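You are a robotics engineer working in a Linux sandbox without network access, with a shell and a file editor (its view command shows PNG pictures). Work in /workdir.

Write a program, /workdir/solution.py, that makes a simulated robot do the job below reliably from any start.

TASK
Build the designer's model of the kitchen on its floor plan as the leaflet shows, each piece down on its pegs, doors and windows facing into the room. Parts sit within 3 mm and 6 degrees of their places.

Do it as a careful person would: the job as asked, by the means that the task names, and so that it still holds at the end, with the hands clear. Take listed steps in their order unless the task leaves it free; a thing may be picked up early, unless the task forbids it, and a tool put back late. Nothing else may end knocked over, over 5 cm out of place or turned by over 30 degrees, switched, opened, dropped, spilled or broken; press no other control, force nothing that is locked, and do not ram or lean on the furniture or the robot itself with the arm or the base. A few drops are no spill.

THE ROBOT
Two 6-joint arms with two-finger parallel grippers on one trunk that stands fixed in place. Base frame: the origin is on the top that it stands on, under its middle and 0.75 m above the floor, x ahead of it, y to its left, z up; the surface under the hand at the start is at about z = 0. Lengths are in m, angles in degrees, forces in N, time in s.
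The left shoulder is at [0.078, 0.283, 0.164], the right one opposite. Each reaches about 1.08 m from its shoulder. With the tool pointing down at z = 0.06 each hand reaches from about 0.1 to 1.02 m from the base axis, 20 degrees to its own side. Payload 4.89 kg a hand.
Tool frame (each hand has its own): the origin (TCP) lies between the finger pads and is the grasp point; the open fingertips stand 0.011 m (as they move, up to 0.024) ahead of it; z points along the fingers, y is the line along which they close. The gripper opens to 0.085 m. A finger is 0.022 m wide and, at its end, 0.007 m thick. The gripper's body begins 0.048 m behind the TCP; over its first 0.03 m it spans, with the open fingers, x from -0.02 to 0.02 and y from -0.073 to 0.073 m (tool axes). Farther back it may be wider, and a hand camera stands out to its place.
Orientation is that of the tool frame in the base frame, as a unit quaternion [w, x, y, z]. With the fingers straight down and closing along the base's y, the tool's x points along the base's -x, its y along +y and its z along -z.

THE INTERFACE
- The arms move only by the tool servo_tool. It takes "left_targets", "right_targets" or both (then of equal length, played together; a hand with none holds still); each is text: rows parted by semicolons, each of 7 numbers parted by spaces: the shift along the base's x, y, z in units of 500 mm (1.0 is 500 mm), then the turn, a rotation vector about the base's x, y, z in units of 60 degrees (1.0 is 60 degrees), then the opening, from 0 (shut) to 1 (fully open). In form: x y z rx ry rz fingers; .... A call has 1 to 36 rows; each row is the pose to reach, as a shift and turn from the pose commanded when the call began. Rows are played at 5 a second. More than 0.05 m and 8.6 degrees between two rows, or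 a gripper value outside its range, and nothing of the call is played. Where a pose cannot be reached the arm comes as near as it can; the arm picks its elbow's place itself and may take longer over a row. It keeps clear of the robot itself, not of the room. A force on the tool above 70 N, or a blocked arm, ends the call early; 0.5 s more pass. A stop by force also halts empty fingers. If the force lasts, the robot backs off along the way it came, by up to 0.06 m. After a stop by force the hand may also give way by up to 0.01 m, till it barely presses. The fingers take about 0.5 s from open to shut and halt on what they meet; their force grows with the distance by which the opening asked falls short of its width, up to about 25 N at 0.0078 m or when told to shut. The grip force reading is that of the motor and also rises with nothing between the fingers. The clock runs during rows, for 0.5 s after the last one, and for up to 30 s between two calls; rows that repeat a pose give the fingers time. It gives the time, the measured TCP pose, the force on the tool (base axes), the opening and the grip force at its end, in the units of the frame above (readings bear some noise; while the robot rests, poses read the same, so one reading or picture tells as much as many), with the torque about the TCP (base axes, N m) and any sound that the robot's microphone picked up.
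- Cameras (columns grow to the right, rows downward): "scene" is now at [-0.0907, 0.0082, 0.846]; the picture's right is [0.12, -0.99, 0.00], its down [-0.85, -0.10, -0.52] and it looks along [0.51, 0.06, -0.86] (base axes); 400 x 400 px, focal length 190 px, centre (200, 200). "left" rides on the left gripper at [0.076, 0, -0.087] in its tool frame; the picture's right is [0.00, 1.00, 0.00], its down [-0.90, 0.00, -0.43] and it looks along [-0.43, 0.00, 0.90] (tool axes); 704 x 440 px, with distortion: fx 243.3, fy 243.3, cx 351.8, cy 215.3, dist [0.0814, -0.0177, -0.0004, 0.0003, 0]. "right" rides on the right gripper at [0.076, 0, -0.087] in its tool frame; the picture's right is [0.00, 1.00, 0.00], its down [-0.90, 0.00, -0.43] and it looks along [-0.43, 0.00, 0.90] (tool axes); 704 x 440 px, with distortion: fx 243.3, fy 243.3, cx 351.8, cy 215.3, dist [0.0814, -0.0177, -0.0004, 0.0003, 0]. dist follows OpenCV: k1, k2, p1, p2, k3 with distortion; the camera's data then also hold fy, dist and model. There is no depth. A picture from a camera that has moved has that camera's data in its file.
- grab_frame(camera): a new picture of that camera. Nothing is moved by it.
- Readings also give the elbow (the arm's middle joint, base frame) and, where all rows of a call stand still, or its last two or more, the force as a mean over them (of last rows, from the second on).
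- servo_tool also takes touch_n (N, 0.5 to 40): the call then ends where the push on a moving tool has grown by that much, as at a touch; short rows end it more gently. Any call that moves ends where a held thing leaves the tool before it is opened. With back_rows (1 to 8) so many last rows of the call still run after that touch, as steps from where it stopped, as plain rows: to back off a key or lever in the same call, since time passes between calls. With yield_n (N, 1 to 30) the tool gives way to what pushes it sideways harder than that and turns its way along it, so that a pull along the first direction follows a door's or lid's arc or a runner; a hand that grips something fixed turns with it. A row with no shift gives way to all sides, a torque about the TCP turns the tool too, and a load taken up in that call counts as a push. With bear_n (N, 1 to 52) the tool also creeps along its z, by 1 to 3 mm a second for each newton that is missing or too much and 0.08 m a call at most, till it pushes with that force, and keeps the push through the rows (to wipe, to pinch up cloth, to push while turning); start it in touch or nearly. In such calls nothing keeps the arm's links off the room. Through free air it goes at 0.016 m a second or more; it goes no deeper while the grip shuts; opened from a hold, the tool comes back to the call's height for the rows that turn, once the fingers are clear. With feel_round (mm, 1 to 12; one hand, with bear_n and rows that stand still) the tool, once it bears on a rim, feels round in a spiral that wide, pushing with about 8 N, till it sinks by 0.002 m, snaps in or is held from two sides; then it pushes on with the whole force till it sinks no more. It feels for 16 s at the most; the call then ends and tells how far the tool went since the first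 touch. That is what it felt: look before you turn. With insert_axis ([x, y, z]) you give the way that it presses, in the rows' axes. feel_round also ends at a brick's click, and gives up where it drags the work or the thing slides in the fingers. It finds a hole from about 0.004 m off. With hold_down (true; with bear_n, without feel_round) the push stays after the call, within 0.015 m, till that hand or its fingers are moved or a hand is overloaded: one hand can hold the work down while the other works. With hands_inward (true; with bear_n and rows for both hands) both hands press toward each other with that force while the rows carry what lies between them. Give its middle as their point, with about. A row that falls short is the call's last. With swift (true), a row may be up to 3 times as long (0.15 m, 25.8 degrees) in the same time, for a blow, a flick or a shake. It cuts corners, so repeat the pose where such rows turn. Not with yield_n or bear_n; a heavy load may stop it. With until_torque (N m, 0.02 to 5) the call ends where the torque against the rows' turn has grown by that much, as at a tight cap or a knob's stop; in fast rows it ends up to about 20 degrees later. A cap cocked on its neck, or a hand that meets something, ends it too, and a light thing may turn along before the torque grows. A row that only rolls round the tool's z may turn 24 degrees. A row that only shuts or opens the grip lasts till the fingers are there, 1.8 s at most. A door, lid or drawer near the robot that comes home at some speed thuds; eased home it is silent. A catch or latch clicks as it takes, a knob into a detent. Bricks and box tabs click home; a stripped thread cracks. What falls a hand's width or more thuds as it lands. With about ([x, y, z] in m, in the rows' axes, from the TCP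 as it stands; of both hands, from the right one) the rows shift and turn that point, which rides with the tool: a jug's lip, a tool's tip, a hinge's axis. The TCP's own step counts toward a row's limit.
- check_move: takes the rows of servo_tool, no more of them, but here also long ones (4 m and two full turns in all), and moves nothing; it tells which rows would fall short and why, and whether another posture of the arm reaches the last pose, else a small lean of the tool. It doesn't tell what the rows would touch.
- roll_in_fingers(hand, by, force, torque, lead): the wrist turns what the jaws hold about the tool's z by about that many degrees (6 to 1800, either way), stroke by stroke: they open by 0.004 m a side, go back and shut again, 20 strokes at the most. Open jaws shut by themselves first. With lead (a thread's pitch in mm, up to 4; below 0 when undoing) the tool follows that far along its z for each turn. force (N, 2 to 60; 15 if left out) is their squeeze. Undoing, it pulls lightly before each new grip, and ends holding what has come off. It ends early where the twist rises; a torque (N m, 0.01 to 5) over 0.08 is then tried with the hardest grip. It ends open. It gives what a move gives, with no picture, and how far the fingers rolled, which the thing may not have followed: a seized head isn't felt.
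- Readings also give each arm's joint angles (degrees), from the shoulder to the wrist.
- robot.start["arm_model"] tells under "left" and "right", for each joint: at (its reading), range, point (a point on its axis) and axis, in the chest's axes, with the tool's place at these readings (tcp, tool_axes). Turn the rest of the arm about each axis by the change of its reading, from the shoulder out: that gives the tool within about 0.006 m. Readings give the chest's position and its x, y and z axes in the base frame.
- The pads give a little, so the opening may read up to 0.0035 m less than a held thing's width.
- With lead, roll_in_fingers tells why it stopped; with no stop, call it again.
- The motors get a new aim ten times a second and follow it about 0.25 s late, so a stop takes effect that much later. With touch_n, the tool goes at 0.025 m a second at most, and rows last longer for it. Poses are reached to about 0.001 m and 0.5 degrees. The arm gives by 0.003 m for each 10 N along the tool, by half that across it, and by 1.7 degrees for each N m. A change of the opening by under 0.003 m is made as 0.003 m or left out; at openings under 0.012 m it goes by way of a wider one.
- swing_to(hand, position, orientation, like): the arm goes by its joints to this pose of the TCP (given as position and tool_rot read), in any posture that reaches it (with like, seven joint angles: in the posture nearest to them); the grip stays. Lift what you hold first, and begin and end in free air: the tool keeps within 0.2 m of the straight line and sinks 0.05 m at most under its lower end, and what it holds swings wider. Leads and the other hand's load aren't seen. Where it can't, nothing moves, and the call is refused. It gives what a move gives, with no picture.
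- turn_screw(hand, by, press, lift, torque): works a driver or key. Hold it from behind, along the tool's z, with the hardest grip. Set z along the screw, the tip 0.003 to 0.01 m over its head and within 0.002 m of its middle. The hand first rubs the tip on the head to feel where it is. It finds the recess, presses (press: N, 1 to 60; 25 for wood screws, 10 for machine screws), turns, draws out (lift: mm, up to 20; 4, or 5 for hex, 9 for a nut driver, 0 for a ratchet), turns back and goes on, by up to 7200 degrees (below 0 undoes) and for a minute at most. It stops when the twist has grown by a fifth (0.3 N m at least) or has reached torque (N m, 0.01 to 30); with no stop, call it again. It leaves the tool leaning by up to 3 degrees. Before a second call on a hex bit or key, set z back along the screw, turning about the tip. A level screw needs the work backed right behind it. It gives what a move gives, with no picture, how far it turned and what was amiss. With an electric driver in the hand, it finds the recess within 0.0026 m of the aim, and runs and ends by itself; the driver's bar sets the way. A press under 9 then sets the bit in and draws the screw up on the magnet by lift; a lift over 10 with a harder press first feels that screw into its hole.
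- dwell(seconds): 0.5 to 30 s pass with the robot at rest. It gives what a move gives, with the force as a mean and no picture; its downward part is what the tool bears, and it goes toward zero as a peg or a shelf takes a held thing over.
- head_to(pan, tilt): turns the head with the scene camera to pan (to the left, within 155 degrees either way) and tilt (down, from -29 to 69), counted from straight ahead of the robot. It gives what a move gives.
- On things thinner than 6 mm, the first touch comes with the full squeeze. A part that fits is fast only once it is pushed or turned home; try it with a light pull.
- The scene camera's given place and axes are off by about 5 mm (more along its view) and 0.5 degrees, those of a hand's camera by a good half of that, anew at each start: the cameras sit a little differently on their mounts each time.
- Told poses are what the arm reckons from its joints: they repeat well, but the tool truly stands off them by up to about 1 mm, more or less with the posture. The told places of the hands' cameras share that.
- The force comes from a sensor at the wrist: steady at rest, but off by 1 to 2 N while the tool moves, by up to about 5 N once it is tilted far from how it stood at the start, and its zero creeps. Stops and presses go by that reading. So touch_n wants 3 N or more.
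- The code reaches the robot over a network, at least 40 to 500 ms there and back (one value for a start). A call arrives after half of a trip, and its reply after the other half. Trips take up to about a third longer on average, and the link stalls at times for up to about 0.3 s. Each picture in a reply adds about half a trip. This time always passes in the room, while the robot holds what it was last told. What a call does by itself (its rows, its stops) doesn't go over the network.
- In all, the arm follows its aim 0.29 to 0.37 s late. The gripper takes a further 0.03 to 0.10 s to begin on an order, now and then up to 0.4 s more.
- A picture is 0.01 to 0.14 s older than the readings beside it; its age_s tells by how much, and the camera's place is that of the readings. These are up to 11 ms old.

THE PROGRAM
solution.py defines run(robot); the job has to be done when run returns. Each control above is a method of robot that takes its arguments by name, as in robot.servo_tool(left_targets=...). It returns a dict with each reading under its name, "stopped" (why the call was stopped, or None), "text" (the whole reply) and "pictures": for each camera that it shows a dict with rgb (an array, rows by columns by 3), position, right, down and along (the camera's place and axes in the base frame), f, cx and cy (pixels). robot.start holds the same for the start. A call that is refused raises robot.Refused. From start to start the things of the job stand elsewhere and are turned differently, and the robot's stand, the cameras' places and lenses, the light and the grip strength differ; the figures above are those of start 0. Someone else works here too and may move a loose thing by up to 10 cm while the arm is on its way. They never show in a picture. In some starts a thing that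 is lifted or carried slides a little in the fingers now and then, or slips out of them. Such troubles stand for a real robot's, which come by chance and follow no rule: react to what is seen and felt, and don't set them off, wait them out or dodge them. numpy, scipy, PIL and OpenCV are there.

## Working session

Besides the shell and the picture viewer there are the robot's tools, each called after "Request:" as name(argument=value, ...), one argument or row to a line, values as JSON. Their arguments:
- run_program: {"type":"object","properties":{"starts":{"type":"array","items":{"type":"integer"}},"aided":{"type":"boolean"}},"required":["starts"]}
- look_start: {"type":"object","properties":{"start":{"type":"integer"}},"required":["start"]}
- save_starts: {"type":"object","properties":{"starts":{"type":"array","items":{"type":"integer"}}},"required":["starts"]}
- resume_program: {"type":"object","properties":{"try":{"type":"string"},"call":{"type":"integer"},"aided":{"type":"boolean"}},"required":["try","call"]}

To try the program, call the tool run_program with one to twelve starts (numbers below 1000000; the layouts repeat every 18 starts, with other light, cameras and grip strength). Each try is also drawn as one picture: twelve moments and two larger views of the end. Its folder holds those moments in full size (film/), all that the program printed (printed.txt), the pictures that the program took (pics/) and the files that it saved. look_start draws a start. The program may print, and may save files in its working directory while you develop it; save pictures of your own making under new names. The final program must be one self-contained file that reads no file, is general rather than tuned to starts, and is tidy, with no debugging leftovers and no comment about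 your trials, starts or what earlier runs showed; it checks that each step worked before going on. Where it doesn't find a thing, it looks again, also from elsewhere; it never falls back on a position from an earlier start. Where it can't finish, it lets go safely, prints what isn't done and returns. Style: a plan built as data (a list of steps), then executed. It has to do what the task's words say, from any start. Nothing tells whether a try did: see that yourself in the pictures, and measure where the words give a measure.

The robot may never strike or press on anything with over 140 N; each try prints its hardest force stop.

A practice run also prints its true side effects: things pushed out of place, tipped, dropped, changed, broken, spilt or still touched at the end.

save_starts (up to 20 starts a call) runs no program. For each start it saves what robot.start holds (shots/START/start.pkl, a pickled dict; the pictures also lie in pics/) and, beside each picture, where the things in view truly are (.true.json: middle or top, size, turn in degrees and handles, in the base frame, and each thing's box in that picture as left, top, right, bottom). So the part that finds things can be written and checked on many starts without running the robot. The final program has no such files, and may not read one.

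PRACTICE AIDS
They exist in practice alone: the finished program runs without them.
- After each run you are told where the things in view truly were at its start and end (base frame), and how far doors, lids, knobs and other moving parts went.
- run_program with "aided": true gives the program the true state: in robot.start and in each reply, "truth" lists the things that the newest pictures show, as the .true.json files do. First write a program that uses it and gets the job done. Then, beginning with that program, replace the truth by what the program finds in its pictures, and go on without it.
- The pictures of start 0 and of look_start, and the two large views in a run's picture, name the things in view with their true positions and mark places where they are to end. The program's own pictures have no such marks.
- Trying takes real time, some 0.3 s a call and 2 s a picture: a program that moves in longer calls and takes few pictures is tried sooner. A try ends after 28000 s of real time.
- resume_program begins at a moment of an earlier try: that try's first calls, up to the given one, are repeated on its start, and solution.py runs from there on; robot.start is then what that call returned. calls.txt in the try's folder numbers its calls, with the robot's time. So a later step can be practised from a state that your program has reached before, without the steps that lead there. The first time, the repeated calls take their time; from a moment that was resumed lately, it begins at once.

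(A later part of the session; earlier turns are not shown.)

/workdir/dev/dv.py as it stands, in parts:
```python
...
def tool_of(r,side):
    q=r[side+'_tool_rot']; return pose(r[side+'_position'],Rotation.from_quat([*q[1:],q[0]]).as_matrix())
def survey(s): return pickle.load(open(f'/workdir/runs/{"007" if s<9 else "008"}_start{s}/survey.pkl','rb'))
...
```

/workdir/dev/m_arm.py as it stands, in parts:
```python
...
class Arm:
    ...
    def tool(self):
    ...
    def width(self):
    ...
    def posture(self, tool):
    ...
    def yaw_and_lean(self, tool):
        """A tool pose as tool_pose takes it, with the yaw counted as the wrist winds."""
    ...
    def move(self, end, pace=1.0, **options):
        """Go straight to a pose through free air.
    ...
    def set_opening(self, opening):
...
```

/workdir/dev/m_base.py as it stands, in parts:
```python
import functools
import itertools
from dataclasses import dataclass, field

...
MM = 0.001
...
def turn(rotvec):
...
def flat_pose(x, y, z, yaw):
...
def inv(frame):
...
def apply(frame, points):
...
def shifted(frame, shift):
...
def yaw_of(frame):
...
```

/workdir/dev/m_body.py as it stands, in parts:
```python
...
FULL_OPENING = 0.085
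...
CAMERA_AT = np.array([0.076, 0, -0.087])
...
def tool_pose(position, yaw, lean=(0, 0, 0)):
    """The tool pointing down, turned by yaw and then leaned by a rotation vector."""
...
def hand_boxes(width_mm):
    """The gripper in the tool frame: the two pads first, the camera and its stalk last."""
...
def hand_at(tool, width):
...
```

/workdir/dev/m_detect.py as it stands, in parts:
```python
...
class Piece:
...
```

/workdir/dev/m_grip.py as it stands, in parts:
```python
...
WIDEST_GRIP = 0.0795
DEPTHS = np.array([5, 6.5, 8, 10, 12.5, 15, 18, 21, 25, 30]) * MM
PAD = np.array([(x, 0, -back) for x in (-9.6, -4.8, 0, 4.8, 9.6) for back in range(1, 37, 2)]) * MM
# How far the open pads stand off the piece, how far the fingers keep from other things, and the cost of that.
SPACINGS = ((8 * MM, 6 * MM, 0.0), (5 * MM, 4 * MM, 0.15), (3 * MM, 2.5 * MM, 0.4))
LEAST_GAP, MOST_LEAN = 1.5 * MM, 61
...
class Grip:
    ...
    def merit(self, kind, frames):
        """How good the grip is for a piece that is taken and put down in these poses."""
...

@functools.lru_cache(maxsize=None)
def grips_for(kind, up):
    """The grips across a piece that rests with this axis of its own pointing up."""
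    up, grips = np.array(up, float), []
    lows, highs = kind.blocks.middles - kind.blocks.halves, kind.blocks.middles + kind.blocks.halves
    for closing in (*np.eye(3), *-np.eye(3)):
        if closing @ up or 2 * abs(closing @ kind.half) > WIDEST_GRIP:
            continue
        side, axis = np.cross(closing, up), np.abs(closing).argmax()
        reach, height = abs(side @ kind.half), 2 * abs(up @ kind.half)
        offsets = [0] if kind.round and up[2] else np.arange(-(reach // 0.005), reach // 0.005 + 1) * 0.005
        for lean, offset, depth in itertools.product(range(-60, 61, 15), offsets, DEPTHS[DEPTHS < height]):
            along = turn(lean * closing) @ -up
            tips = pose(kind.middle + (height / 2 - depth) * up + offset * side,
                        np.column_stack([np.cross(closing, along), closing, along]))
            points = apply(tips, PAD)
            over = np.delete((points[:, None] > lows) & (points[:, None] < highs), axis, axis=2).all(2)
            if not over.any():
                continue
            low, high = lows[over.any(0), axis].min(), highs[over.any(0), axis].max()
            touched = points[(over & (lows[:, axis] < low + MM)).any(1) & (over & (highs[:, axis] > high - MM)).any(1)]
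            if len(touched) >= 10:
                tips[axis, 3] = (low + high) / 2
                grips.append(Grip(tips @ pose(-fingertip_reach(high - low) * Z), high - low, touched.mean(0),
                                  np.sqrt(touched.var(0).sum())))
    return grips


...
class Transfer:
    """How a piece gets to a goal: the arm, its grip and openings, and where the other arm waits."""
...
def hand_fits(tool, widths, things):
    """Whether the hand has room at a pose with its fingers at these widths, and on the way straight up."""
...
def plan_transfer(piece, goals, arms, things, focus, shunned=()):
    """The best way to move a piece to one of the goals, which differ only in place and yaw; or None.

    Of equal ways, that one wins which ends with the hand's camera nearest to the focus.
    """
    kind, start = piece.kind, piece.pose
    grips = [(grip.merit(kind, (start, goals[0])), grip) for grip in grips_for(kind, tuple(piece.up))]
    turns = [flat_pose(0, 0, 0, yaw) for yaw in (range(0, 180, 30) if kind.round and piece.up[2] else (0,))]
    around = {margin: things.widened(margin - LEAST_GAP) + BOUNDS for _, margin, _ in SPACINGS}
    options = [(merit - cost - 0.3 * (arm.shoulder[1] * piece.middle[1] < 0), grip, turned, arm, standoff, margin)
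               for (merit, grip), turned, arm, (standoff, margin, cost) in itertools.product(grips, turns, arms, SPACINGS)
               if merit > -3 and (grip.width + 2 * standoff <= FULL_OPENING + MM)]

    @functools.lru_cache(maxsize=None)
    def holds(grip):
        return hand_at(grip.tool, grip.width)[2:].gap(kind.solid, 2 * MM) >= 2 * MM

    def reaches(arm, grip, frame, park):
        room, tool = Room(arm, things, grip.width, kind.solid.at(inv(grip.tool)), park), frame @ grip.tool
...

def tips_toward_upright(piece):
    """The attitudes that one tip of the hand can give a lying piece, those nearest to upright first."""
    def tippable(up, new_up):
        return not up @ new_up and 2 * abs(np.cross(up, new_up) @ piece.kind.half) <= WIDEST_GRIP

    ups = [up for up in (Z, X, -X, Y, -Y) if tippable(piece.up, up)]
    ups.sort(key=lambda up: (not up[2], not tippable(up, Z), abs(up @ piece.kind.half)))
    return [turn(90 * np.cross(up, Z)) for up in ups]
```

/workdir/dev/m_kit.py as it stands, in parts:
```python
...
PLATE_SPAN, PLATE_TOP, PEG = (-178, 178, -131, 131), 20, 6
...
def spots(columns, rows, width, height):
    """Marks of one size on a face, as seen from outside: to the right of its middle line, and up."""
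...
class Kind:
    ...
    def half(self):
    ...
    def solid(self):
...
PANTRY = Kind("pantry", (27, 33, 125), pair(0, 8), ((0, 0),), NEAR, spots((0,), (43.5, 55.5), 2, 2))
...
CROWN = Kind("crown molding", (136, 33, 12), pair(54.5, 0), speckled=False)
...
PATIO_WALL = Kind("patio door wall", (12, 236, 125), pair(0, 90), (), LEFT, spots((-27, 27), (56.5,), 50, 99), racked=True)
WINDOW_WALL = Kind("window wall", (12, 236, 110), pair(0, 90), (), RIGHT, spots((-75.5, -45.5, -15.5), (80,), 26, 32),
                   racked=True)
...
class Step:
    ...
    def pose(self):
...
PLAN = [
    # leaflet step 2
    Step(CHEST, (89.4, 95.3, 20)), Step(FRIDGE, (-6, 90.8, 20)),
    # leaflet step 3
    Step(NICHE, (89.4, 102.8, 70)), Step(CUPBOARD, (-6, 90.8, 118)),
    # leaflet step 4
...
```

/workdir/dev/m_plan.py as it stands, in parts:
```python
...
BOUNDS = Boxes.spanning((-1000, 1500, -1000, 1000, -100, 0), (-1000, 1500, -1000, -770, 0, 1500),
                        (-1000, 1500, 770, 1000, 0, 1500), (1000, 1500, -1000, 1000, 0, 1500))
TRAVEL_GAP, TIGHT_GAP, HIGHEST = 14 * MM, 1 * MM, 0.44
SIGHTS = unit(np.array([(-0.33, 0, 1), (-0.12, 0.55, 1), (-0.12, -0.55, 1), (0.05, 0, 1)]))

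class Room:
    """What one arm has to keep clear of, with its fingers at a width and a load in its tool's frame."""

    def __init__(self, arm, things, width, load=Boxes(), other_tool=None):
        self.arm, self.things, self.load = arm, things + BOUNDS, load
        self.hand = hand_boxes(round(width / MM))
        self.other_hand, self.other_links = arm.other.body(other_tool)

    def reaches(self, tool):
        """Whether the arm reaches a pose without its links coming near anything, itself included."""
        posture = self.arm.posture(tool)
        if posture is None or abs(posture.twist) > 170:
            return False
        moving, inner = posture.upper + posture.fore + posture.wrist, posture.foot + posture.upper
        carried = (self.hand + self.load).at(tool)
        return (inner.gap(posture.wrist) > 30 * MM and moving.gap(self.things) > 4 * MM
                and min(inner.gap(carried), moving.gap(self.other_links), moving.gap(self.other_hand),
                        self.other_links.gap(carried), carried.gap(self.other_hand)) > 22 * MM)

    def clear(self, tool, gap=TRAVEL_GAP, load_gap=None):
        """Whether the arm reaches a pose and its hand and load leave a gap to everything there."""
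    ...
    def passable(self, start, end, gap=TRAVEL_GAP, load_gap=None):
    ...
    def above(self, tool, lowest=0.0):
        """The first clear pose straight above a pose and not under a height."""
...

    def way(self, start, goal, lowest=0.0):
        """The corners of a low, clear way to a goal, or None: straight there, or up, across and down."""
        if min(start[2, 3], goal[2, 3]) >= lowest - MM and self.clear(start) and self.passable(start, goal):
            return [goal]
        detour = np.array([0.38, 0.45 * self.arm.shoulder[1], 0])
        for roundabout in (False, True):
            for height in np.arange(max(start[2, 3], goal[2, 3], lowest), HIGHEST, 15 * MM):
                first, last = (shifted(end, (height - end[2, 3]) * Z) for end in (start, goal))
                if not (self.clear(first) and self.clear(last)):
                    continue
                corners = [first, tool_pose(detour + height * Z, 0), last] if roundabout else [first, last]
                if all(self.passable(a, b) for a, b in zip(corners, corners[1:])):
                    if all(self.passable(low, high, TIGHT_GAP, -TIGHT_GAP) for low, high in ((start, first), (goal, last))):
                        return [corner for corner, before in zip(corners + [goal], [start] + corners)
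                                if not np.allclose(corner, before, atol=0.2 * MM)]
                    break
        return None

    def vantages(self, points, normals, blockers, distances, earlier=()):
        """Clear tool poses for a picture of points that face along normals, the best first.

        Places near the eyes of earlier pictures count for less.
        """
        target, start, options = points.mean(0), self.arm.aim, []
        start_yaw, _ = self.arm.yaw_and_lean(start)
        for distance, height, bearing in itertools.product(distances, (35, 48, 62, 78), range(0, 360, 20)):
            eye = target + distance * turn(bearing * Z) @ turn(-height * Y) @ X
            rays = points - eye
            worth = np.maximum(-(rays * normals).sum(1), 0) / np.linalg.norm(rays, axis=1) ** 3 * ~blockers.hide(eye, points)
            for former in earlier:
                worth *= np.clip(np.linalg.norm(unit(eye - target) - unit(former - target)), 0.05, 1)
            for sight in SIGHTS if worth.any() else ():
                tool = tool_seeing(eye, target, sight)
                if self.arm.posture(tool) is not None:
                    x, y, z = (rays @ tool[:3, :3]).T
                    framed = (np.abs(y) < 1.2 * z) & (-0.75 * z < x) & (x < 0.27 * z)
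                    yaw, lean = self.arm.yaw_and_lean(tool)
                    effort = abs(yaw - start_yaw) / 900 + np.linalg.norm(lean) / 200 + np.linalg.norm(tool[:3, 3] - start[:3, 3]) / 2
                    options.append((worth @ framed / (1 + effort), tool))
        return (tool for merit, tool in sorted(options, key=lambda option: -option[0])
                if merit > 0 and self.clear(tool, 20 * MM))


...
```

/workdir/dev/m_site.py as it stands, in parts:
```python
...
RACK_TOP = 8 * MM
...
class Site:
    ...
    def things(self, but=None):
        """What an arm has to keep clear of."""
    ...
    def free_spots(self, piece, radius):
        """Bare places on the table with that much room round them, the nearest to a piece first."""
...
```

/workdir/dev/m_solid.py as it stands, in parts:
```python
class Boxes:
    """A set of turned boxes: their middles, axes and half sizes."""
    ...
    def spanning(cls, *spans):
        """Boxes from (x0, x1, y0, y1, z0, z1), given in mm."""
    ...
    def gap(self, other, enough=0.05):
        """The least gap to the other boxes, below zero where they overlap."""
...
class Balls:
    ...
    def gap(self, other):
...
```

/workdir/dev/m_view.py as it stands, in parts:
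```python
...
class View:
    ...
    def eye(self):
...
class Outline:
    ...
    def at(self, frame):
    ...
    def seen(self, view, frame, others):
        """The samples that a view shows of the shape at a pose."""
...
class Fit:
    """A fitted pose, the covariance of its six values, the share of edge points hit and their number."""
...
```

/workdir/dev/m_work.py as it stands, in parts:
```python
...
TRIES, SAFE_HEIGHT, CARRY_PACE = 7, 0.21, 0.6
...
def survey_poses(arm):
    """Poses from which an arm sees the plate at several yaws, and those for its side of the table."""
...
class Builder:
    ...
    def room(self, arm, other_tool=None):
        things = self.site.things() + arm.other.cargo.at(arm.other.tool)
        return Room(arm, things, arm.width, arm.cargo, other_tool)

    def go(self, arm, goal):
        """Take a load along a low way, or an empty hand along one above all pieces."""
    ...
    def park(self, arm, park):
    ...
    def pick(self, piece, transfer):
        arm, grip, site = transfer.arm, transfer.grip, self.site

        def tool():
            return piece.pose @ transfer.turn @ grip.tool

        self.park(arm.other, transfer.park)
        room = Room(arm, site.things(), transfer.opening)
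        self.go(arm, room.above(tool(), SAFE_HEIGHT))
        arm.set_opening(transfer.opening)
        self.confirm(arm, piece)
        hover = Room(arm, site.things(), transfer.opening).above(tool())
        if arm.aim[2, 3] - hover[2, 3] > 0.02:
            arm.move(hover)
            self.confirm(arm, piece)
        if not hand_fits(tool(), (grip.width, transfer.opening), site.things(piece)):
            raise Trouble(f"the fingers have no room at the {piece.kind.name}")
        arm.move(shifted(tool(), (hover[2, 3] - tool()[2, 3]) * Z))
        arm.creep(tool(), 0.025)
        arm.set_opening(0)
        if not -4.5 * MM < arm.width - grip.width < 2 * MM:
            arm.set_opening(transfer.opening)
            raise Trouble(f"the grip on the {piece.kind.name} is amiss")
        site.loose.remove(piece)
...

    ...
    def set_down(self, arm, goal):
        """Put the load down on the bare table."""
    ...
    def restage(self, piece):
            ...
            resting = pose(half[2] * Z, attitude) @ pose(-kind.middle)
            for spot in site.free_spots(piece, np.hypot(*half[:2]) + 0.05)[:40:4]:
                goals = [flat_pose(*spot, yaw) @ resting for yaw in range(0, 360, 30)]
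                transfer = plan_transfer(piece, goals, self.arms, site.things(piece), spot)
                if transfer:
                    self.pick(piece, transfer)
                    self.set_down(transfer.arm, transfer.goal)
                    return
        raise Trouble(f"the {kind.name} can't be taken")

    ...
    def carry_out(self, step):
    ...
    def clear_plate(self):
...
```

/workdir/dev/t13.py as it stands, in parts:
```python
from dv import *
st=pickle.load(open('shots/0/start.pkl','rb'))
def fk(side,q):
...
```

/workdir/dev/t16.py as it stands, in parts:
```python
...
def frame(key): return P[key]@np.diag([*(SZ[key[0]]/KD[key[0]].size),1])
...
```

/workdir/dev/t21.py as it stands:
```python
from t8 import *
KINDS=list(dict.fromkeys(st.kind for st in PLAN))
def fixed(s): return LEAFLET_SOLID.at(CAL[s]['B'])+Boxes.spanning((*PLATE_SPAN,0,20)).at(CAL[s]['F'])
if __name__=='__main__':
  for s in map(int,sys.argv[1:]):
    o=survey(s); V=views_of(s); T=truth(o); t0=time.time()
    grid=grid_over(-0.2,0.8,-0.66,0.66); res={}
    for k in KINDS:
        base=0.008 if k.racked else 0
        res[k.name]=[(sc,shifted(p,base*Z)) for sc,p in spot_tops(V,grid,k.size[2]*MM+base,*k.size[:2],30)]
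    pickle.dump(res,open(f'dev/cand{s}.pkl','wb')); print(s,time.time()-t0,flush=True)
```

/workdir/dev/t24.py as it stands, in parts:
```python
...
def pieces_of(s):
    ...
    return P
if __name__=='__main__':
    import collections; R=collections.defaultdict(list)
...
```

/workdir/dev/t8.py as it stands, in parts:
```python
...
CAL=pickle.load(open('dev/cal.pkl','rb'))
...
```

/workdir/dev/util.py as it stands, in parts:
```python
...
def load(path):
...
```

```bash
cd /workdir && cat > dev/dry.py <<'E'
from t8 import *
import t24, traceback, copy
KD={st.kind.name:st.kind for st in PLAN}
def layout(s):
    P=[Piece(KD[p.kind.name],p.pose,faced=True) for p in t24.pieces_of(s)]
    if s==2: P.append(Piece(PANTRY,flat_pose(0.253,0.151,0.0335,-173)@pose((0,0,0),turn(90*Y))@pose(-PANTRY.middle),tumbled=True))
    if s==5: P.append(Piece(PANTRY,flat_pose(0.355,-0.577,0,30)))
    if s==11: P.append(Piece(CROWN,flat_pose(-0.04,-0.299,0,-22)))
    if s==16:
        p=[q for q in P if q.kind is PATIO_WALL][0].pose; P.append(Piece(WINDOW_WALL,p@pose((0.05,0,0))))
    return P
class Fake:
    class Refused(Exception): pass
    def __init__(s):
        s.start=pickle.load(open('shots/0/start.pkl','rb')); s.r=dict(s.start); s.t=0; s.shut={}
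    def servo_tool(s,left_targets=None,right_targets=None,**o):
        side='left' if left_targets else 'right'; rows=np.array([r.split() for r in (left_targets or right_targets).split(';')],float)
        assert len(rows)<=36
        d=np.diff(np.vstack([np.zeros(6),rows[:,:6]]),axis=0); assert np.linalg.norm(d[:,:3],axis=1).max()<=0.1
        R=Rotation.from_rotvec(np.radians(60*np.vstack([np.zeros(3),rows[:,3:6]]))); assert np.degrees((R[1:]*R[:-1].inv()).magnitude()).max()<8.6
        T=tool_of(s.r,side); T=pose(T[:3,3]+rows[-1,:3]*0.5,turn(rows[-1,3:6]*60)@T[:3,:3]); q=Rotation.from_matrix(T[:3,:3]).as_quat()
        s.r=dict(s.r); s.r[side+'_position']=T[:3,3]; s.r[side+'_tool_rot']=[q[3],*q[:3]]; s.r[side+'_width']=max(rows[-1,6]*0.085,s.shut.get(side,0) if rows[-1,6]==0 else 0)
        s.t+=len(rows)/5+0.8; return s.r
class Dummy: pass
def look(self):
    v=Dummy(); v.eye=apply(self.tool,CAMERA_AT); self.robot.t+=0.5; return v
Arm.look=look
Site.note=lambda s,v:None
class Dry(Builder):
    def survey(self):
        s=self.s; self.site=site=Site(CAL[s]['F'],CAL[s]['B'],[]); site.loose=layout(s)
        for p in site.loose:
            if p.kind.racked:
                x, y = (127, 26) if p.kind.size[0] > p.kind.size[1] else (26, 127)
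                site.racks += Boxes.spanning((-x, x, -y, y, -RACK_TOP / MM, PEG)).at(p.pose)
        for a in self.arms: a.move(survey_poses(a)[1][-1])
    def face(self,p): pass
    def confirm(self,a,p): pass
    def sight_load(self,arm,w): return Fit(arm.tool@arm.load.hold,None,1,100)
    def check(self,a,s): return True
    def watch(self,arm):
        r=super().watch(arm)
        if not r: print('   no watch')
        return r
    def pick(self,p,t):
        self.robot.shut[t.arm.side]=t.grip.width; g=t.grip
        lean=lambda f:np.degrees(np.arccos(np.clip(-(f@g.tool)[2,2],-1,1)))
        m=g.merit(p.kind,(p.pose,t.goal))
        if VERB or m<0.3 or t.opening-g.width<0.015 or lean(t.goal)>20: print('  ',p.kind.name,t.arm.side,'w%.0f o%.0f'%(g.width/MM,t.opening/MM),'contact',(g.contact/MM).round(),'spread %.1f'%(g.spread/MM),'lean %.0f %.0f'%(lean(p.pose),lean(t.goal)),'merit %.2f'%m,'far' if t.park is t.arm.other.parks[1] else '')
        super().pick(p,t)
VERB='-v' in sys.argv
if __name__=='__main__':
  for s in [int(a) for a in sys.argv[1:] if a!='-v']:
    rb=Fake(); b=Dry(rb); b.s=s; b.hints=[]; t0=time.time(); print('layout',s,flush=True)
    try:
        b.survey(); b.clear_plate()
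        for st in PLAN: b.carry_out(st)
        for a in b.arms: b.park(a,a.parks[0])
    except (GivingUp,Trouble) as e: print('  FAILED',e)
    print('  cpu',round(time.time()-t0),'robot',round(rb.t),flush=True)
E
python dev/dry.py -v 0
```

```text
layout 0
   drawer chest right w33 o49 contact [ 1.  0. 35.] spread 11.3 lean 15 15 merit 0.93 
   fridge left w50 o66 contact [ 0.  0. 83.] spread 11.0 lean 0 0 merit 1.00 
   beadboard niche right w18 o34 contact [ 0.  0. 14.] spread 9.7 lean 0 0 merit 0.97 
   fridge cupboard left w50 o66 contact [ 0.  0. 17.] spread 11.0 lean 0 0 merit 1.00 
   pantry right w33 o49 contact [  0.   0. 112.] spread 9.7 lean 0 0 merit 0.97 
   china cupboard right w22 o38 contact [ 0.  0. 32.] spread 11.0 lean 0 0 merit 1.00 
   pantry right w33 o49 contact [  0.   0. 110.] spread 11.0 lean 0 0 merit 1.00 
At the crown molding: the crown molding can't be taken.
At the crown molding: the crown molding can't be taken.
At the crown molding: the crown molding can't be taken.
At the crown molding: the crown molding can't be taken.
At the crown molding: the crown molding can't be taken.
At the crown molding: the crown molding can't be taken.
At the crown molding: the crown molding can't be taken.
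  FAILED the crown molding isn't in its place
  cpu 397 robot 284
```

```bash
cd /workdir && cat > dev/t30.py <<'E'
from dry import *
import cProfile,pstats
rb=Fake(); b=Dry(rb); b.s=0; b.survey(); site=b.site
p=[q for q in site.loose if q.kind is CROWN][0]; th=site.things(p)
def why(room,tool):
    arm=room.arm; posture=arm.posture(tool)
    if posture is None: return None
    moving, inner = posture.upper + posture.fore + posture.wrist, posture.foot + posture.upper
    carried = (room.hand + room.load).at(tool)
    return round(posture.heading),round(posture.twist),(np.array([inner.gap(posture.wrist),moving.gap(room.things),inner.gap(carried), moving.gap(room.other_links), moving.gap(room.other_hand),room.other_links.gap(carried), carried.gap(room.other_hand)])/MM).round()
G=sorted(grips_for(CROWN,(0,0,1)),key=lambda g:-g.merit(CROWN,(p.pose,p.pose)))
for g in G[:4]+G[40:44]:
    print(g.merit(CROWN,(p.pose,p.pose)),g.contact,hand_fits(p.pose@g.tool,(g.width,g.width+0.016),th+BOUNDS),hand_at(g.tool,g.width)[2:].gap(CROWN.solid))
    for a in b.arms:
        for park in a.other.parks:
            print('  ',a.side,[why(Room(a,th,g.width,CROWN.solid.at(inv(g.tool)),park),shifted(p.pose@g.tool,r*Z)) for r in (0,0.2)])
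E
python dev/t30.py
```

```text
0.7353910524340094 [4.16333634e-19 0.00000000e+00 7.00000000e-03] True 0.006999999999999999
   right [None, (1, 0, array([123., 102., -15., 401., 635., 438.,  50.]))]
   right [None, (1, 0, array([123., 102., -15., 381., 818., 414.,  50.]))]
   left [(-71, 73, array([146.,  11., 421., -61., 182., -62.,  50.])), (-71, 73, array([146.,  71., 401.,  22., 166., -54.,  50.]))]
   left [(-71, 73, array([146.,  11., 421., -77., 288., -42.,  50.])), (-71, 73, array([146.,  71., 401., -75., 289., -55.,  50.]))]
0.7353910524340094 [-4.16333634e-19  0.00000000e+00  7.00000000e-03] True 0.006999999999999999
   right [None, (1, -180, array([123., 102., -15., 401., 635., 438.,  50.]))]
   right [None, (1, -180, array([123., 102., -15., 381., 818., 414.,  50.]))]
   left [(-71, -107, array([146.,  11., 421., -61., 182., -62.,  50.])), (-71, -107, array([146.,  71., 401.,  22., 166., -54.,  50.]))]
   left [(-71, -107, array([146.,  11., 421., -77., 288., -42.,  50.])), (-71, -107, array([146.,  71., 401., -75., 289., -55.,  50.]))]
0.7147027354082254 [1.73472348e-19 0.00000000e+00 8.00000000e-03] True 0.006999999999999999
   right [None, (1, 0, array([124., 102., -15., 400., 635., 438.,  50.]))]
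   right [None, (1, 0, array([124., 102., -15., 381., 818., 413.,  50.]))]
   left [(-71, 73, array([146.,  12., 421., -60., 181., -62.,  50.])), (-71, 73, array([146.,  71., 401.,  23., 166., -54.,  50.]))]
   left [(-71, 73, array([146.,  12., 421., -78., 288., -42.,  50.])), (-71, 73, array([146.,  71., 401., -74., 289., -55.,  50.]))]
0.7147027354082254 [-1.73472348e-19  0.00000000e+00  8.00000000e-03] True 0.006999999999999999
   right [None, (1, -180, array([124., 102., -15., 400., 635., 438.,  50.]))]
   right [None, (1, -180, array([124., 102., -15., 381., 818., 413.,  50.]))]
   left [(-71, -107, array([146.,  12., 421., -60., 181., -62.,  50.])), (-71, -107, array([146.,  71., 401.,  23., 166., -54.,  50.]))]
   left [(-71, -107, array([146.,  12., 421., -78., 288., -42.,  50.])), (-71, -107, array([146.,  71., 401., -74., 289., -55.,  50.]))]
0.6064527799418615 [-0.00213172  0.          0.00856806] True 0.006999999999999999
   right [(1, 0, array([ 13., 102., -28., 386., 610., 426.,  50.])), (1, 0, array([133., 102., -15., 402., 619., 442.,  50.]))]
   right [(1, 0, array([ 13., 102., -28., 445., 810., 495.,  50.])), (1, 0, array([133., 102., -15., 382., 815., 412.,  50.]))]
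   left [(-67, 67, array([146.,  10., 411., -24., 140., -61.,  50.])), (-67, 67, array([146.,  56., 389.,  40., 126., -54.,  50.]))]
   left [(-67, 67, array([146.,  10., 411., -46., 260., -45.,  50.])), (-67, 67, array([146.,  56., 389., -35., 270., -55.,  50.]))]
0.6064527799418615 [0.00213172 0.         0.00856806] True 0.006999999999999999
   right [None, None]
   right [None, None]
   left [(-77, -102, array([146.,  16., 428., -87., 238., -62.,  50.])), (-77, -102, array([146.,  81., 410., -24., 202., -54.,  50.]))]
   left [(-77, -102, array([146.,  16., 428., -27., 329., -25.,  50.])), (-77, -102, array([146.,  81., 410., -72., 312., -55.,  50.]))]
0.6064527799418614 [0.00213172 0.         0.00856806] True 0.006999999999999999
   right [None, None]
   right [None, None]
   left [(-77, 78, array([146.,  16., 428., -87., 238., -62.,  50.])), (-77, 78, array([146.,  81., 410., -24., 202., -54.,  50.]))]
   left [(-77, 78, array([146.,  16., 428., -27., 329., -25.,  50.])), (-77, 78, array([146.,  81., 410., -72., 312., -55.,  50.]))]
0.6064527799418614 [-0.00213172  0.          0.00856806] True 0.006999999999999999
   right [(1, -180, array([ 13., 102.,  11., 386., 610., 426.,  50.])), (1, -180, array([133., 102., -15., 402., 619., 442.,  50.]))]
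   right [(1, -180, array([ 13., 102.,  11., 445., 810., 495.,  50.])), (1, -180, array([133., 102., -15., 382., 815., 412.,  50.]))]
   left [(-67, -113, array([146.,  10., 411., -24., 140., -52.,  50.])), (-67, -113, array([146.,  56., 389.,  40., 126., -54.,  50.]))]
   left [(-67, -113, array([146.,  10., 411., -46., 260., -45.,  50.])), (-67, -113, array([146.,  56., 389., -35., 270., -55.,  50.]))]
```

```bash
cd /workdir/dev && python - <<'E'
def sub(f,a,b):
    s=open(f).read(); assert s.count(a)==1,(f,a,s.count(a)); open(f,'w').write(s.replace(a,b))
sub('m_base.py','import itertools\n','import heapq\nimport itertools\n')
s=open('m_plan.py').read()
i,j=s.index('    def way(self'),s.index('    def vantages')
s=s[:i]+'''    def plain_way(self, start, goal, lowest):
        """Straight to a goal, or up, across as low as is clear, and down; or None."""
        if min(start[2, 3], goal[2, 3]) >= lowest - MM and self.clear(start) and self.passable(start, goal):
            return [goal]
        for height in np.arange(max(start[2, 3], goal[2, 3], lowest), HIGHEST, 15 * MM):
            first, last = (shifted(end, (height - end[2, 3]) * Z) for end in (start, goal))
            if self.clear(first) and self.clear(last) and self.passable(first, last):
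                upright = all(self.passable(*leg, TIGHT_GAP, -TIGHT_GAP) for leg in ((start, first), (goal, last)))
                return [first, last, goal] if upright else None
        return None

    def escape(self, start):
        """Small steps from a tight corner till the hand gets straight to the open space before the arm; or None."""
        start = self.above(start)
        yaw, lean = self.arm.yaw_and_lean(start)
        first, steps = np.r_[start[:3, 3], yaw, lean[:2]], np.array([0.025, 0.025, 0.025, 15, 10, 10])
        hub = np.array([0.36, -0.27 * self.arm.inward, 0.33, np.clip(self.arm.posture(start).twist, -150, 150), 0, 0])
        queue, ways = [(0, (0,) * 6, ())], {(): [start]}
        for _ in range(1200):
            _, node, parent = heapq.heappop(queue)
            at = first + steps * node
            tool = tool_pose(at[:3], at[3], (*at[4:], 0))
            if node not in ways and self.passable(ways[parent][-1], tool):
                ways[node] = ways[parent] + [tool]
                if self.passable(tool, tool_pose(hub[:3], hub[3])):
                    return ways[node] + [tool_pose(hub[:3], hub[3])]
                for move in (*np.eye(6, dtype=int), *-np.eye(6, dtype=int)):
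                    left = np.linalg.norm(((at - hub) / steps + move) * [1, 1, 1, 0.4, 0.4, 0.4])
                    heapq.heappush(queue, (left, tuple(node + move), node))
            if not queue:
                break
        return None

    def way(self, start, goal, lowest=0.0):
        """The corners of a clear way to a goal, or None."""
        corners = self.plain_way(start, goal, lowest)
        if corners is None:
            out, back = self.escape(start), self.escape(goal)
            if not (out and back and self.passable(out[-1], back[-1])):
                return None
            rest, corners = out[1:] + back[::-1], out[:1]
            while rest:
                skip = next((k for k in range(len(rest) - 1, 0, -1) if self.passable(corners[-1], rest[k])), 0)
                corners, rest = corners + [rest[skip]], rest[skip + 1:]
            corners.append(goal)
        return [corner for corner, before in zip(corners, [start] + corners) if not np.allclose(corner, before, atol=0.2 * MM)]

'''+s[j:]
open('m_plan.py','w').write(s)
sub('m_plan.py','''    """What one arm has to keep clear of, with its fingers at a width and a load in its tool's frame."""

    def __init__(self, arm, things, width, load=Boxes(), other_tool=None):
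        self.arm, self.things, self.load = arm, things + BOUNDS, load
        self.hand = hand_boxes(round(width / MM))
''','''    """What one arm has to keep clear of: with a load (in the tool's frame) at a width, or empty at any width."""

    def __init__(self, arm, things, other_tool=None, load=Boxes(), width=None):
        self.arm, self.things, self.load = arm, things + BOUNDS, load
        self.hand = hand_boxes(round(width / MM)) if len(load) else FINGER_SWEEP + hand_at(pose(), FULL_OPENING)
''')
sub('m_plan.py','''SIGHTS =''','''FINGER_SWEEP = Boxes.spanning((-11, 11, -25, 25, -30, 25), (-11, 11, -42, 42, -30, 20))
SIGHTS =''')
s=open('m_grip.py').read()
i,j=s.index('    @functools.lru_cache(maxsize=None)\n    def holds'),s.index('def tips_toward')
s=s[:i]+'''    def parks_for(arm, grip, frame, parks):
        """Those of the other arm's parks that let the arm work with a grip on the piece at a pose."""
        load, tool = kind.solid.at(inv(grip.tool)), frame @ grip.tool
        return [park for park in parks
                if Room(arm, things, park, load, grip.width).reaches(tool)
                and Room(arm, things, park, load, grip.width).reaches(shifted(tool, 0.035 * Z))
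                and Room(arm, things, park).reaches(shifted(tool, 0.055 * Z))]

    @functools.lru_cache(maxsize=None)
    def parks_at_start(arm, grip, turn_index):
        taken = start @ turns[turn_index]
        if (any(arm is former and np.allclose(axes, (taken @ grip.tool)[:3, :3], atol=0.1) for former, axes in shunned)
                or hand_at(grip.tool, grip.width)[2:].gap(kind.solid, 2 * MM) < 2 * MM):
            return []
        return parks_for(arm, grip, taken, arm.other.parks)

    best = None
    for merit, grip, turn_index, arm, standoff, margin in sorted(options, key=lambda option: -option[0]):
        if best and merit < best[0]:
            break
        turned, opening = turns[turn_index], min(grip.width + 2 * standoff, FULL_OPENING)
        parks, release = parks_at_start(arm, grip, turn_index), min(opening, grip.width + 8 * MM)
        if not (parks and hand_fits(start @ turned @ grip.tool, (grip.width, opening), around[margin])):
            continue
        ratings = [merit - 0.1 * np.linalg.norm((apply(goal @ grip.tool, CAMERA_AT) - focus)[:2]) for goal in goals]
        for rated, goal in sorted(zip(ratings, goals), key=lambda option: -option[0])[:24]:
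            if (not best or rated > best[0]) and hand_fits(goal @ grip.tool, (grip.width, release), around[SPACINGS[-1][1]]):
                for park in parks_for(arm, grip, goal, parks)[:1]:
                    best = rated, Transfer(arm, grip, turned, goal, opening, release, park)
    return best and best[1]


'''+s[j:]
s=s.replace('''grip, turned, arm, standoff, margin)
               for (merit, grip), turned, arm, (standoff, margin, cost) in itertools.product(grips, turns, arms, SPACINGS)''','''grip, index, arm, standoff, margin)
               for (merit, grip), index, arm, (standoff, margin, cost)
               in itertools.product(grips, range(len(turns)), arms, SPACINGS)''')
open('m_grip.py','w').write(s)
sub('m_work.py','Room(arm, things, arm.width, arm.cargo, other_tool)','Room(arm, things, other_tool, arm.cargo, arm.width)')
sub('m_work.py','''        room = Room(arm, site.things(), transfer.opening)
        self.go(arm, room.above(tool(), SAFE_HEIGHT))
        arm.set_opening(transfer.opening)
        self.confirm(arm, piece)
        hover = Room(arm, site.things(), transfer.opening).above(tool())
        if arm.aim[2, 3] - hover[2, 3] > 0.02:
            arm.move(hover)
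            self.confirm(arm, piece)
''','''        arm.opening, room = transfer.opening, self.room(arm)
        hover = room.above(tool())
        high = shifted(hover, (SAFE_HEIGHT - hover[2, 3]) * Z)
        if high[2, 3] > hover[2, 3] + 0.03 and room.passable(hover, high):
            self.go(arm, high)
            self.confirm(arm, piece)
            hover = self.room(arm).above(tool())
            arm.move(hover)
        else:
            self.go(arm, hover)
        self.confirm(arm, piece)
''')
sub('m_work.py','''            for spot in site.free_spots(piece, np.hypot(*half[:2]) + 0.05)[:40:4]:
                goals = [flat_pose(*spot, yaw) @ resting for yaw in range(0, 360, 30)]
                transfer = plan_transfer(piece, goals, self.arms, site.things(piece), spot)
                if transfer:
                    self.pick(piece, transfer)
                    self.set_down(transfer.arm, transfer.goal)
                    return
''','''            spots = site.free_spots(piece, np.hypot(*half[:2]) + 0.05)[:30:5]
            goals = [flat_pose(*spot, yaw) @ resting for spot in spots for yaw in range(0, 360, 30)]
            transfer = goals and plan_transfer(piece, goals, self.arms, site.things(piece), spots[0])
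            if transfer:
                self.pick(piece, transfer)
                self.set_down(transfer.arm, transfer.goal)
                return
''')
sub('dry.py',"for st in PLAN: b.carry_out(st)","for st in PLAN:\n            t1=time.time(); b.carry_out(st)\n            if time.time()-t1>8: print('     slow',st.kind.name,round(time.time()-t1),flush=True)")
sub('dry.py',"VERB='-v'","TRIES=2\nVERB='-v'")
sub('dry.py',"TRIES=2\n","import dv; dv.TRIES=2\n")
E
cd /workdir && timeout 550 python dev/dry.py -v 0
```

```text
layout 0
   drawer chest right w33 o49 contact [ 1.  0. 35.] spread 11.3 lean 15 15 merit 0.93 
   fridge left w50 o66 contact [ 0.  0. 83.] spread 11.0 lean 0 0 merit 1.00 
   beadboard niche right w18 o34 contact [ 0.  0. 14.] spread 9.7 lean 0 0 merit 0.97 
   fridge cupboard left w50 o66 contact [ 0.  0. 17.] spread 11.0 lean 0 0 merit 1.00 
   pantry right w33 o49 contact [  0.   0. 112.] spread 9.7 lean 0 0 merit 0.97 
   china cupboard right w22 o38 contact [ 0.  0. 32.] spread 11.0 lean 0 0 merit 1.00 
   pantry right w33 o49 contact [  0.   0. 110.] spread 11.0 lean 0 0 merit 1.00 
   crown molding right w33 o49 contact [26.  0.  9.] spread 5.9 lean 30 30 merit -0.06 
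   knee wall right w20 o36 contact [ 0.  0. 43.] spread 11.0 lean 0 0 merit 1.00 
   island base left w48 o64 contact [ 0. -0. 28.] spread 11.0 lean 0 0 merit 1.00 
   sink unit left w32 o48 contact [ 0. -0. 26.] spread 11.0 lean 0 0 merit 1.00 
   balustrade right w12 o28 contact [ 0.  0. 47.] spread 7.4 lean 0 0 merit 0.74 
At the island top: the island top can't be taken.
At the island top: the island top can't be taken.
  FAILED the island top isn't in its place
  cpu 32 robot 494
```

```bash
cd /workdir && cat > dev/t30.py <<'E'
from dry import *
def why(room,tool):
    arm=room.arm; posture=arm.posture(tool)
    if posture is None: return None
    moving, inner = posture.upper + posture.fore + posture.wrist, posture.foot + posture.upper
    carried = (room.hand + room.load).at(tool)
    return round(posture.heading),round(posture.twist),(np.array([inner.gap(posture.wrist),moving.gap(room.things),inner.gap(room.hand.at(tool)),inner.gap(room.load.at(tool)), moving.gap(room.other_links), moving.gap(room.other_hand),room.other_links.gap(carried), carried.gap(room.other_hand)])/MM).round()
if __name__=='__main__':
  rb=Fake(); b=Dry(rb); b.s=int(sys.argv[1]); b.survey(); site=b.site
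  K=KD[sys.argv[2]]
  p=[q for q in site.loose if q.kind is K][0]; th=site.things(p); print(p.pose[:3,3],yaw_of(p.pose))
  G=sorted(grips_for(K,(0,0,1)),key=lambda g:-g.merit(K,(p.pose,p.pose))); a=min(b.arms,key=lambda a:np.linalg.norm(a.shoulder-p.middle)); seen=set()
  for g in G:
    T=p.pose@g.tool; key=tuple(T[:3,:3].round(2).ravel())
    if key in seen: continue
    seen.add(key)
    print('%.2f'%g.merit(K,(p.pose,p.pose)),(g.contact/MM).round(),T[:3,2].round(2),hand_fits(T,(g.width,g.width+0.016),th+BOUNDS),[why(Room(a,th,a.other.parks[0],K.solid.at(inv(g.tool)),g.width),shifted(T,r*Z)) for r in (0,0.035)])
E
python dev/t30.py 0 "island top"
```

```text
[0.19320841 0.33791183 0.        ] 14.473678020609675
0.71 [ 0. -0.  6.] [ 0.  0. -1.] True [None, (27, -103, array([ -7.,  24., -35.,  30., 327., 635., 487.,  50.]))]
0.71 [0. 0. 6.] [ 0.  0. -1.] True [None, (27, 77, array([ -7.,  24., -35.,  30., 327., 635., 453.,  50.]))]
0.61 [0. 2. 6.] [ 0.06 -0.25 -0.97] False [None, None]
0.61 [ 0. -2.  6.] [-0.06  0.25 -0.97] False [None, (-5, -70, array([ 19.,  87.,  23.,  30., 404., 596., 454.,  50.]))]
0.61 [ 0. -2.  6.] [-0.06  0.25 -0.97] False [None, (-5, 110, array([ 19.,  87.,  23.,  30., 404., 596., 424.,  50.]))]
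0.61 [0. 2. 6.] [ 0.06 -0.25 -0.97] False [None, None]
0.44 [0. 0. 6.] [-0.12  0.48 -0.87] False [(-20, -51, array([ 26.,  87.,  45.,  16., 384., 537., 424.,  50.])), (-20, -51, array([ 51.,  87.,  58.,  30., 391., 533., 423.,  50.]))]
0.44 [ 0. -0.  6.] [ 0.12 -0.48 -0.87] False [None, None]
0.44 [ 0. -0.  6.] [ 0.12 -0.48 -0.87] False [None, None]
0.44 [0. 0. 6.] [-0.12  0.48 -0.87] False [(-20, 129, array([ 26.,  87.,  45.,  16., 384., 537., 415.,  50.])), (-20, 129, array([ 51.,  87.,  58.,  30., 391., 533., 410.,  50.]))]
0.16 [ 0. -2.  6.] [ 0.18 -0.68 -0.71] False [None, None]
0.16 [0. 2. 6.] [-0.18  0.68 -0.71] False [(-29, -37, array([ 71.,  62.,  43.,  16., 329., 491., 403.,  50.])), (-29, -37, array([ 86.,  87.,  57.,  30., 334., 484., 400.,  50.]))]
0.16 [0. 2. 6.] [-0.18  0.68 -0.71] False [(-29, 143, array([ 71.,  62.,  43.,  16., 329., 491., 403.,  50.])), (-29, 143, array([ 86.,  87.,  57.,  30., 334., 484., 400.,  50.]))]
0.16 [ 0. -2.  6.] [ 0.18 -0.68 -0.71] False [None, None]
-0.06 [ 0. -1.  5.] [ 0.22 -0.84 -0.5 ] False [None, None]
-0.06 [0. 1. 5.] [-0.22  0.84 -0.5 ] False [(-34, -24, array([106.,  24.,  42.,  16., 292., 471., 397.,  50.])), (-34, -24, array([109.,  59.,  55.,  30., 292., 459., 390.,  50.]))]
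-0.06 [0. 1. 5.] [-0.22  0.84 -0.5 ] False [(-34, 156, array([106.,  24.,  42.,  16., 292., 471., 397.,  50.])), (-34, 156, array([109.,  59.,  55.,  30., 292., 459., 390.,  50.]))]
-0.06 [ 0. -1.  5.] [ 0.22 -0.84 -0.5 ] False [None, None]
```

```bash
cd /workdir/dev && python - <<'E'
def sub(f,a,b):
    s=open(f).read(); assert s.count(a)==1,(f,a,s.count(a)); open(f,'w').write(s.replace(a,b))
sub('m_grip.py','[5, 6.5, 8, 10, 12.5, 15, 18, 21, 25, 30]','[0.5, 1.7, 2.8, 4, 5.4, 6.5, 8, 10, 12.5, 15, 18, 21, 25, 30]')
sub('m_grip.py','for x in (-9.6, -4.8, 0, 4.8, 9.6) for back in range(1, 37, 2)','for x in range(-10, 11, 2) for back in range(1, 37, 2)')
sub('m_grip.py','len(touched) >= 10','len(touched) >= 15')
sub('m_grip.py','''        for lean, offset, depth in itertools.product(range(-60, 61, 15), offsets, DEPTHS[DEPTHS < height]):
''','''        for lean, offset, depth in itertools.product(LEANS, offsets, DEPTHS):
            if depth + 11 * MM * abs(np.sin(np.radians(lean))) > height - LEAST_GAP:
                continue
''')
sub('m_grip.py','PAD = ','LEANS = (0, 12, -12, 22, -22, 33, -33, 45, -45, 57, -57)\nPAD = ')
sub('m_plan.py','''        carried = (self.hand + self.load).at(tool)
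        return (inner.gap(posture.wrist) > 30 * MM and moving.gap(self.things) > 4 * MM
                and min(inner.gap(carried), moving.gap(self.other_links), moving.gap(self.other_hand),
                        self.other_links.gap(carried), carried.gap(self.other_hand)) > 22 * MM)''','''        hand, load = self.hand.at(tool), self.load.at(tool)
        return (inner.gap(posture.wrist) > 30 * MM and inner.gap(hand) > SELF_GAP and moving.gap(self.things) > 4 * MM
                and min(moving.gap(self.other_links), moving.gap(self.other_hand), self.other_links.gap(hand),
                        (hand + load).gap(self.other_hand)) > SELF_GAP
                and (inner + self.other_links).gap(load) > 6 * MM)''')
sub('m_plan.py','TRAVEL_GAP, TIGHT_GAP, HIGHEST = 14 * MM, 1 * MM, 0.44','TRAVEL_GAP, TIGHT_GAP, SELF_GAP, HIGHEST = 14 * MM, 1 * MM, 22 * MM, 0.44')
E
cd /workdir && (timeout 570 python dev/dry.py -v 0 > /tmp/d0.txt 2>&1;  timeout 450 python dev/dry.py 1 2 3 4 5 6 7 8 >> /tmp/d0.txt 2>&1) & cd /workdir; timeout 560 python dev/dry.py 9 10 11 12 13 14 15 16 17 > /tmp/d1.txt 2>&1; cat /tmp/d0.txt /tmp/d1.txt
```

```text
layout 0
   drawer chest right w33 o49 contact [ 2.  0. 35.] spread 10.9 lean 12 12 merit 0.93 
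   fridge left w50 o66 contact [ 0. -0. 83.] spread 10.7 lean 0 0 merit 1.00 
   beadboard niche right w18 o34 contact [-0.  0. 14.] spread 9.4 lean 0 0 merit 0.94 
   fridge cupboard left w50 o66 contact [ 0. -0. 17.] spread 10.7 lean 0 0 merit 1.00 
   pantry right w33 o49 contact [ -0.   0. 112.] spread 9.4 lean 0 0 merit 0.94 
   china cupboard right w22 o38 contact [-0.  0. 32.] spread 10.7 lean 0 0 merit 1.00 
   pantry right w33 o49 contact [ -0.   0. 110.] spread 10.7 lean 0 0 merit 1.00 
   crown molding right w33 o49 contact [17.  0.  9.] spread 5.0 lean 33 33 merit -0.07 
   knee wall right w20 o36 contact [-0.  0. 43.] spread 10.7 lean 0 0 merit 1.00 
   island base left w48 o64 contact [ 0.  0. 28.] spread 10.7 lean 0 0 merit 1.00 
   sink unit left w32 o48 contact [ 0.  0. 26.] spread 10.7 lean 0 0 merit 1.00 
   balustrade right w12 o28 contact [-0.  0. 47.] spread 6.9 lean 0 0 merit 0.69 
   island top left w55 o71 contact [ 0. -2.  7.] spread 3.7 lean 33 33 merit 0.03 
   sink counter left w34 o50 contact [0. 0. 6.] spread 6.7 lean 0 0 merit 0.67 
   pedal bin right w16 o32 contact [ 0.  0. 17.] spread 5.9 lean 12 12 merit 0.54 
   microwave right w28 o44 contact [-0.  0. 12.] spread 6.2 lean 22 22 merit 0.49 
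   arch left w12 o28 contact [ -2.   0. 126.] spread 10.2 lean 12 12 merit 0.93 
   hutch wall left w12 o28 contact [ 55.   0. 136.] spread 6.7 lean 0 0 merit -1.05 
     slow hutch wall 41
   patio door wall right w12 o28 contact [  0.   0. 110.] spread 10.7 lean 0 0 merit 1.00 
   window wall right w12 o28 contact [ 0.  0. 95.] spread 10.7 lean 0 0 merit 1.00 
     slow window wall 78
  cpu 149 robot 931
layout 1
At the fridge: the right hand has no room.
At the fridge: the right hand has no room.
  FAILED the fridge isn't in its place
  cpu 3 robot 55
layout 2
   pantry left w33 o49 contact [-7.  0. 65.] spread 8.1 lean 45 45 merit 0.12 
   island top left w55 o71 contact [0. 2. 7.] spread 3.5 lean 45 45 merit -0.25 
   hutch wall left w12 o28 contact [-55.   0. 136.] spread 6.7 lean 0 0 merit -1.05 
     slow hutch wall 46
     slow window wall 42
  cpu 114 robot 964
layout 3
   beadboard niche right w18 o28 contact [-20.   0.  16.] spread 9.2 lean 22 22 merit 0.51 
     slow beadboard niche 10
At the crown molding: the right hand has no room.
At the crown molding: the right hand has no room.
  FAILED the crown molding isn't in its place
  cpu 15 robot 297
layout 4
   drawer chest right w33 o49 contact [ 2.  0. 39.] spread 10.0 lean 33 33 merit 0.66 
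At the island top: the island top can't be taken.
At the island top: the island top can't be taken.
  FAILED the island top isn't in its place
  cpu 19 robot 514
layout 5
   drawer chest right w33 o49 contact [-1.  0. 37.] spread 10.2 lean 22 22 merit 0.85 
   pantry right w33 o43 contact [ -0.   0. 110.] spread 10.7 lean 0 0 merit 1.00 
   crown molding right w33 o49 contact [-53.   0.   9.] spread 5.0 lean 33 33 merit -0.66 
     slow crown molding 8
   microwave right w20 o30 contact [ 0.  2. 11.] spread 7.3 lean 12 12 merit 0.66 
   hutch wall left w12 o28 contact [-55.   0. 136.] spread 6.7 lean 0 0 merit -1.05 
     slow hutch wall 44
  cpu 72 robot 891
layout 6
   crown molding right w33 o49 contact [-12.   0.   9.] spread 5.0 lean 33 33 merit 0.01 
   knee wall right w20 o30 contact [-0.  0. 43.] spread 10.7 lean 0 0 merit 1.00 
   island top left w55 o71 contact [0. 1. 7.] spread 5.5 lean 22 22 merit 0.41 
   hutch wall left w12 o28 contact [-55.   0. 136.] spread 6.7 lean 0 0 merit -1.05 
     slow hutch wall 42
At the patio door wall: the left hand has no room.
  FAILED the patio door wall can't be found
  cpu 57 robot 814
layout 7
   beadboard niche right w18 o24 contact [-0.  0. 14.] spread 9.4 lean 0 0 merit 0.94 
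   pantry right w27 o43 contact [  0.   1. 112.] spread 10.2 lean 22 22 merit 0.85 
     slow pantry 39
   island top right w55 o71 contact [  0. -11.   7.] spread 5.5 lean 22 22 merit 0.24 
At the island top: the right arm finds no way.
   island top right w55 o71 contact [  0. -11.   7.] spread 5.5 lean 22 22 merit 0.24 
At the island top: the right arm finds no way.
  FAILED the island top isn't in its place
  cpu 52 robot 523
layout 8
   beadboard niche right w79 o85 contact [ 0.  0. 16.] spread 7.7 lean 0 0 merit 0.77 
   pantry right w33 o49 contact [  4.   0. 108.] spread 10.4 lean 22 22 merit 0.80 
   china cupboard right w22 o32 contact [-0.  0. 34.] spread 9.4 lean 0 0 merit 0.94 
   island top left w55 o71 contact [ 0. -2.  7.] spread 3.7 lean 33 33 merit 0.03 
   hutch wall left w12 o28 contact [-55.   0. 136.] spread 6.7 lean 0 0 merit -1.05 
     slow hutch wall 45
layout 9
   drawer chest right w79 o85 contact [ 0.  1. 37.] spread 10.2 lean 22 22 merit 0.85 
   island top left w55 o71 contact [ 0. -8.  7.] spread 3.5 lean 45 45 merit -0.36 
   pedal bin right w16 o32 contact [ 0. -1. 18.] spread 5.4 lean 33 33 merit 0.22 
At the microwave: the left arm finds no way.
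At the microwave: the left arm finds no way.
  FAILED the microwave isn't in its place
  cpu 40 robot 636
layout 10
   pantry right w33 o49 contact [  4.   0. 108.] spread 10.4 lean 22 22 merit 0.80 
   china cupboard right w22 o38 contact [-6.  0. 34.] spread 10.2 lean 22 22 merit 0.78 
   crown molding right w33 o49 contact [-7.  0.  9.] spread 5.0 lean 33 33 merit 0.09 
   microwave right w20 o36 contact [ 0. -3. 12.] spread 6.9 lean 22 22 merit 0.52 
   hutch wall left w12 o28 contact [-55.   0. 136.] spread 6.7 lean 0 0 merit -1.05 
     slow hutch wall 48
  cpu 72 robot 890
layout 11
   drawer chest right w33 o49 contact [ 2.  0. 39.] spread 10.0 lean 33 33 merit 0.66 
   beadboard niche right w18 o34 contact [-4.  0. 19.] spread 8.0 lean 22 22 merit 0.61 
   fridge cupboard left w50 o66 contact [ 0. -1. 19.] spread 10.2 lean 22 22 merit 0.86 
   pantry right w27 o43 contact [  0.  -4. 110.] spread 10.2 lean 45 45 merit 0.37 
     slow pantry 19
   crown molding right w33 o49 contact [-9.  0.  9.] spread 6.2 lean 22 22 merit 0.35 
   island top left w55 o71 contact [0. 1. 7.] spread 5.5 lean 22 22 merit 0.41 
At the island top: the right hand has no room.
   island top left w55 o71 contact [0. 1. 7.] spread 5.5 lean 22 22 merit 0.41 
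At the island top: the right hand has no room.
  FAILED the island top isn't in its place
  cpu 29 robot 537
layout 12
   crown molding right w33 o49 contact [-1.  0.  9.] spread 6.2 lean 22 22 merit 0.47 
   island top left w55 o71 contact [ 0. -2.  7.] spread 3.7 lean 33 33 merit 0.03 
At the microwave: the microwave can't be taken.
At the microwave: the microwave can't be taken.
  FAILED the microwave isn't in its place
  cpu 28 robot 639
layout 13
   crown molding right w33 o49 contact [4. 0. 9.] spread 4.8 lean 57 57 merit -0.49 
   microwave right w20 o36 contact [ 0.  1. 12.] spread 7.0 lean 22 22 merit 0.55 
   hutch wall left w12 o28 contact [-55.   0. 136.] spread 6.7 lean 0 0 merit -1.05 
     slow hutch wall 49
  cpu 66 robot 946
layout 14
At the drawer chest: there is no place to look from.
At the drawer chest: there is no place to look from.
  FAILED the drawer chest isn't in its place
  cpu 85 robot 8
layout 15
   drawer chest right w79 o85 contact [ 0. -2. 35.] spread 10.9 lean 12 12 merit 0.93 
   crown molding right w33 o49 contact [3. 0. 9.] spread 4.2 lean 45 45 merit -0.19 
   island top left w55 o71 contact [ 0. -2.  7.] spread 3.7 lean 33 33 merit 0.03 
   hutch wall left w12 o28 contact [ 55.   0. 136.] spread 6.7 lean 0 0 merit -1.05 
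     slow hutch wall 34
At the patio door wall: the left hand has no room.
  FAILED the patio door wall can't be found
  cpu 55 robot 878
layout 16
   beadboard niche right w79 o85 contact [ 0.  0. 16.] spread 7.7 lean 0 0 merit 0.77 
     slow beadboard niche 9
   island top left w55 o71 contact [0. 2. 7.] spread 3.5 lean 45 45 merit -0.25 
   hutch wall left w12 o28 contact [ 55.   0. 136.] spread 6.7 lean 0 0 merit -1.05 
     slow hutch wall 39
     slow window wall 46
  cpu 109 robot 941
layout 17
   crown molding right w33 o49 contact [1. 0. 9.] spread 6.2 lean 22 22 merit 0.47 
   island top left w55 o71 contact [ 0. -1.  7.] spread 5.5 lean 22 22 merit 0.41 
   hutch wall left w12 o28 contact [-55.   0. 136.] spread 6.7 lean 0 0 merit -1.05 
     slow hutch wall 47
At the patio door wall: the left hand has no room.
  FAILED the patio door wall can't be found
  cpu 60 robot 815
```

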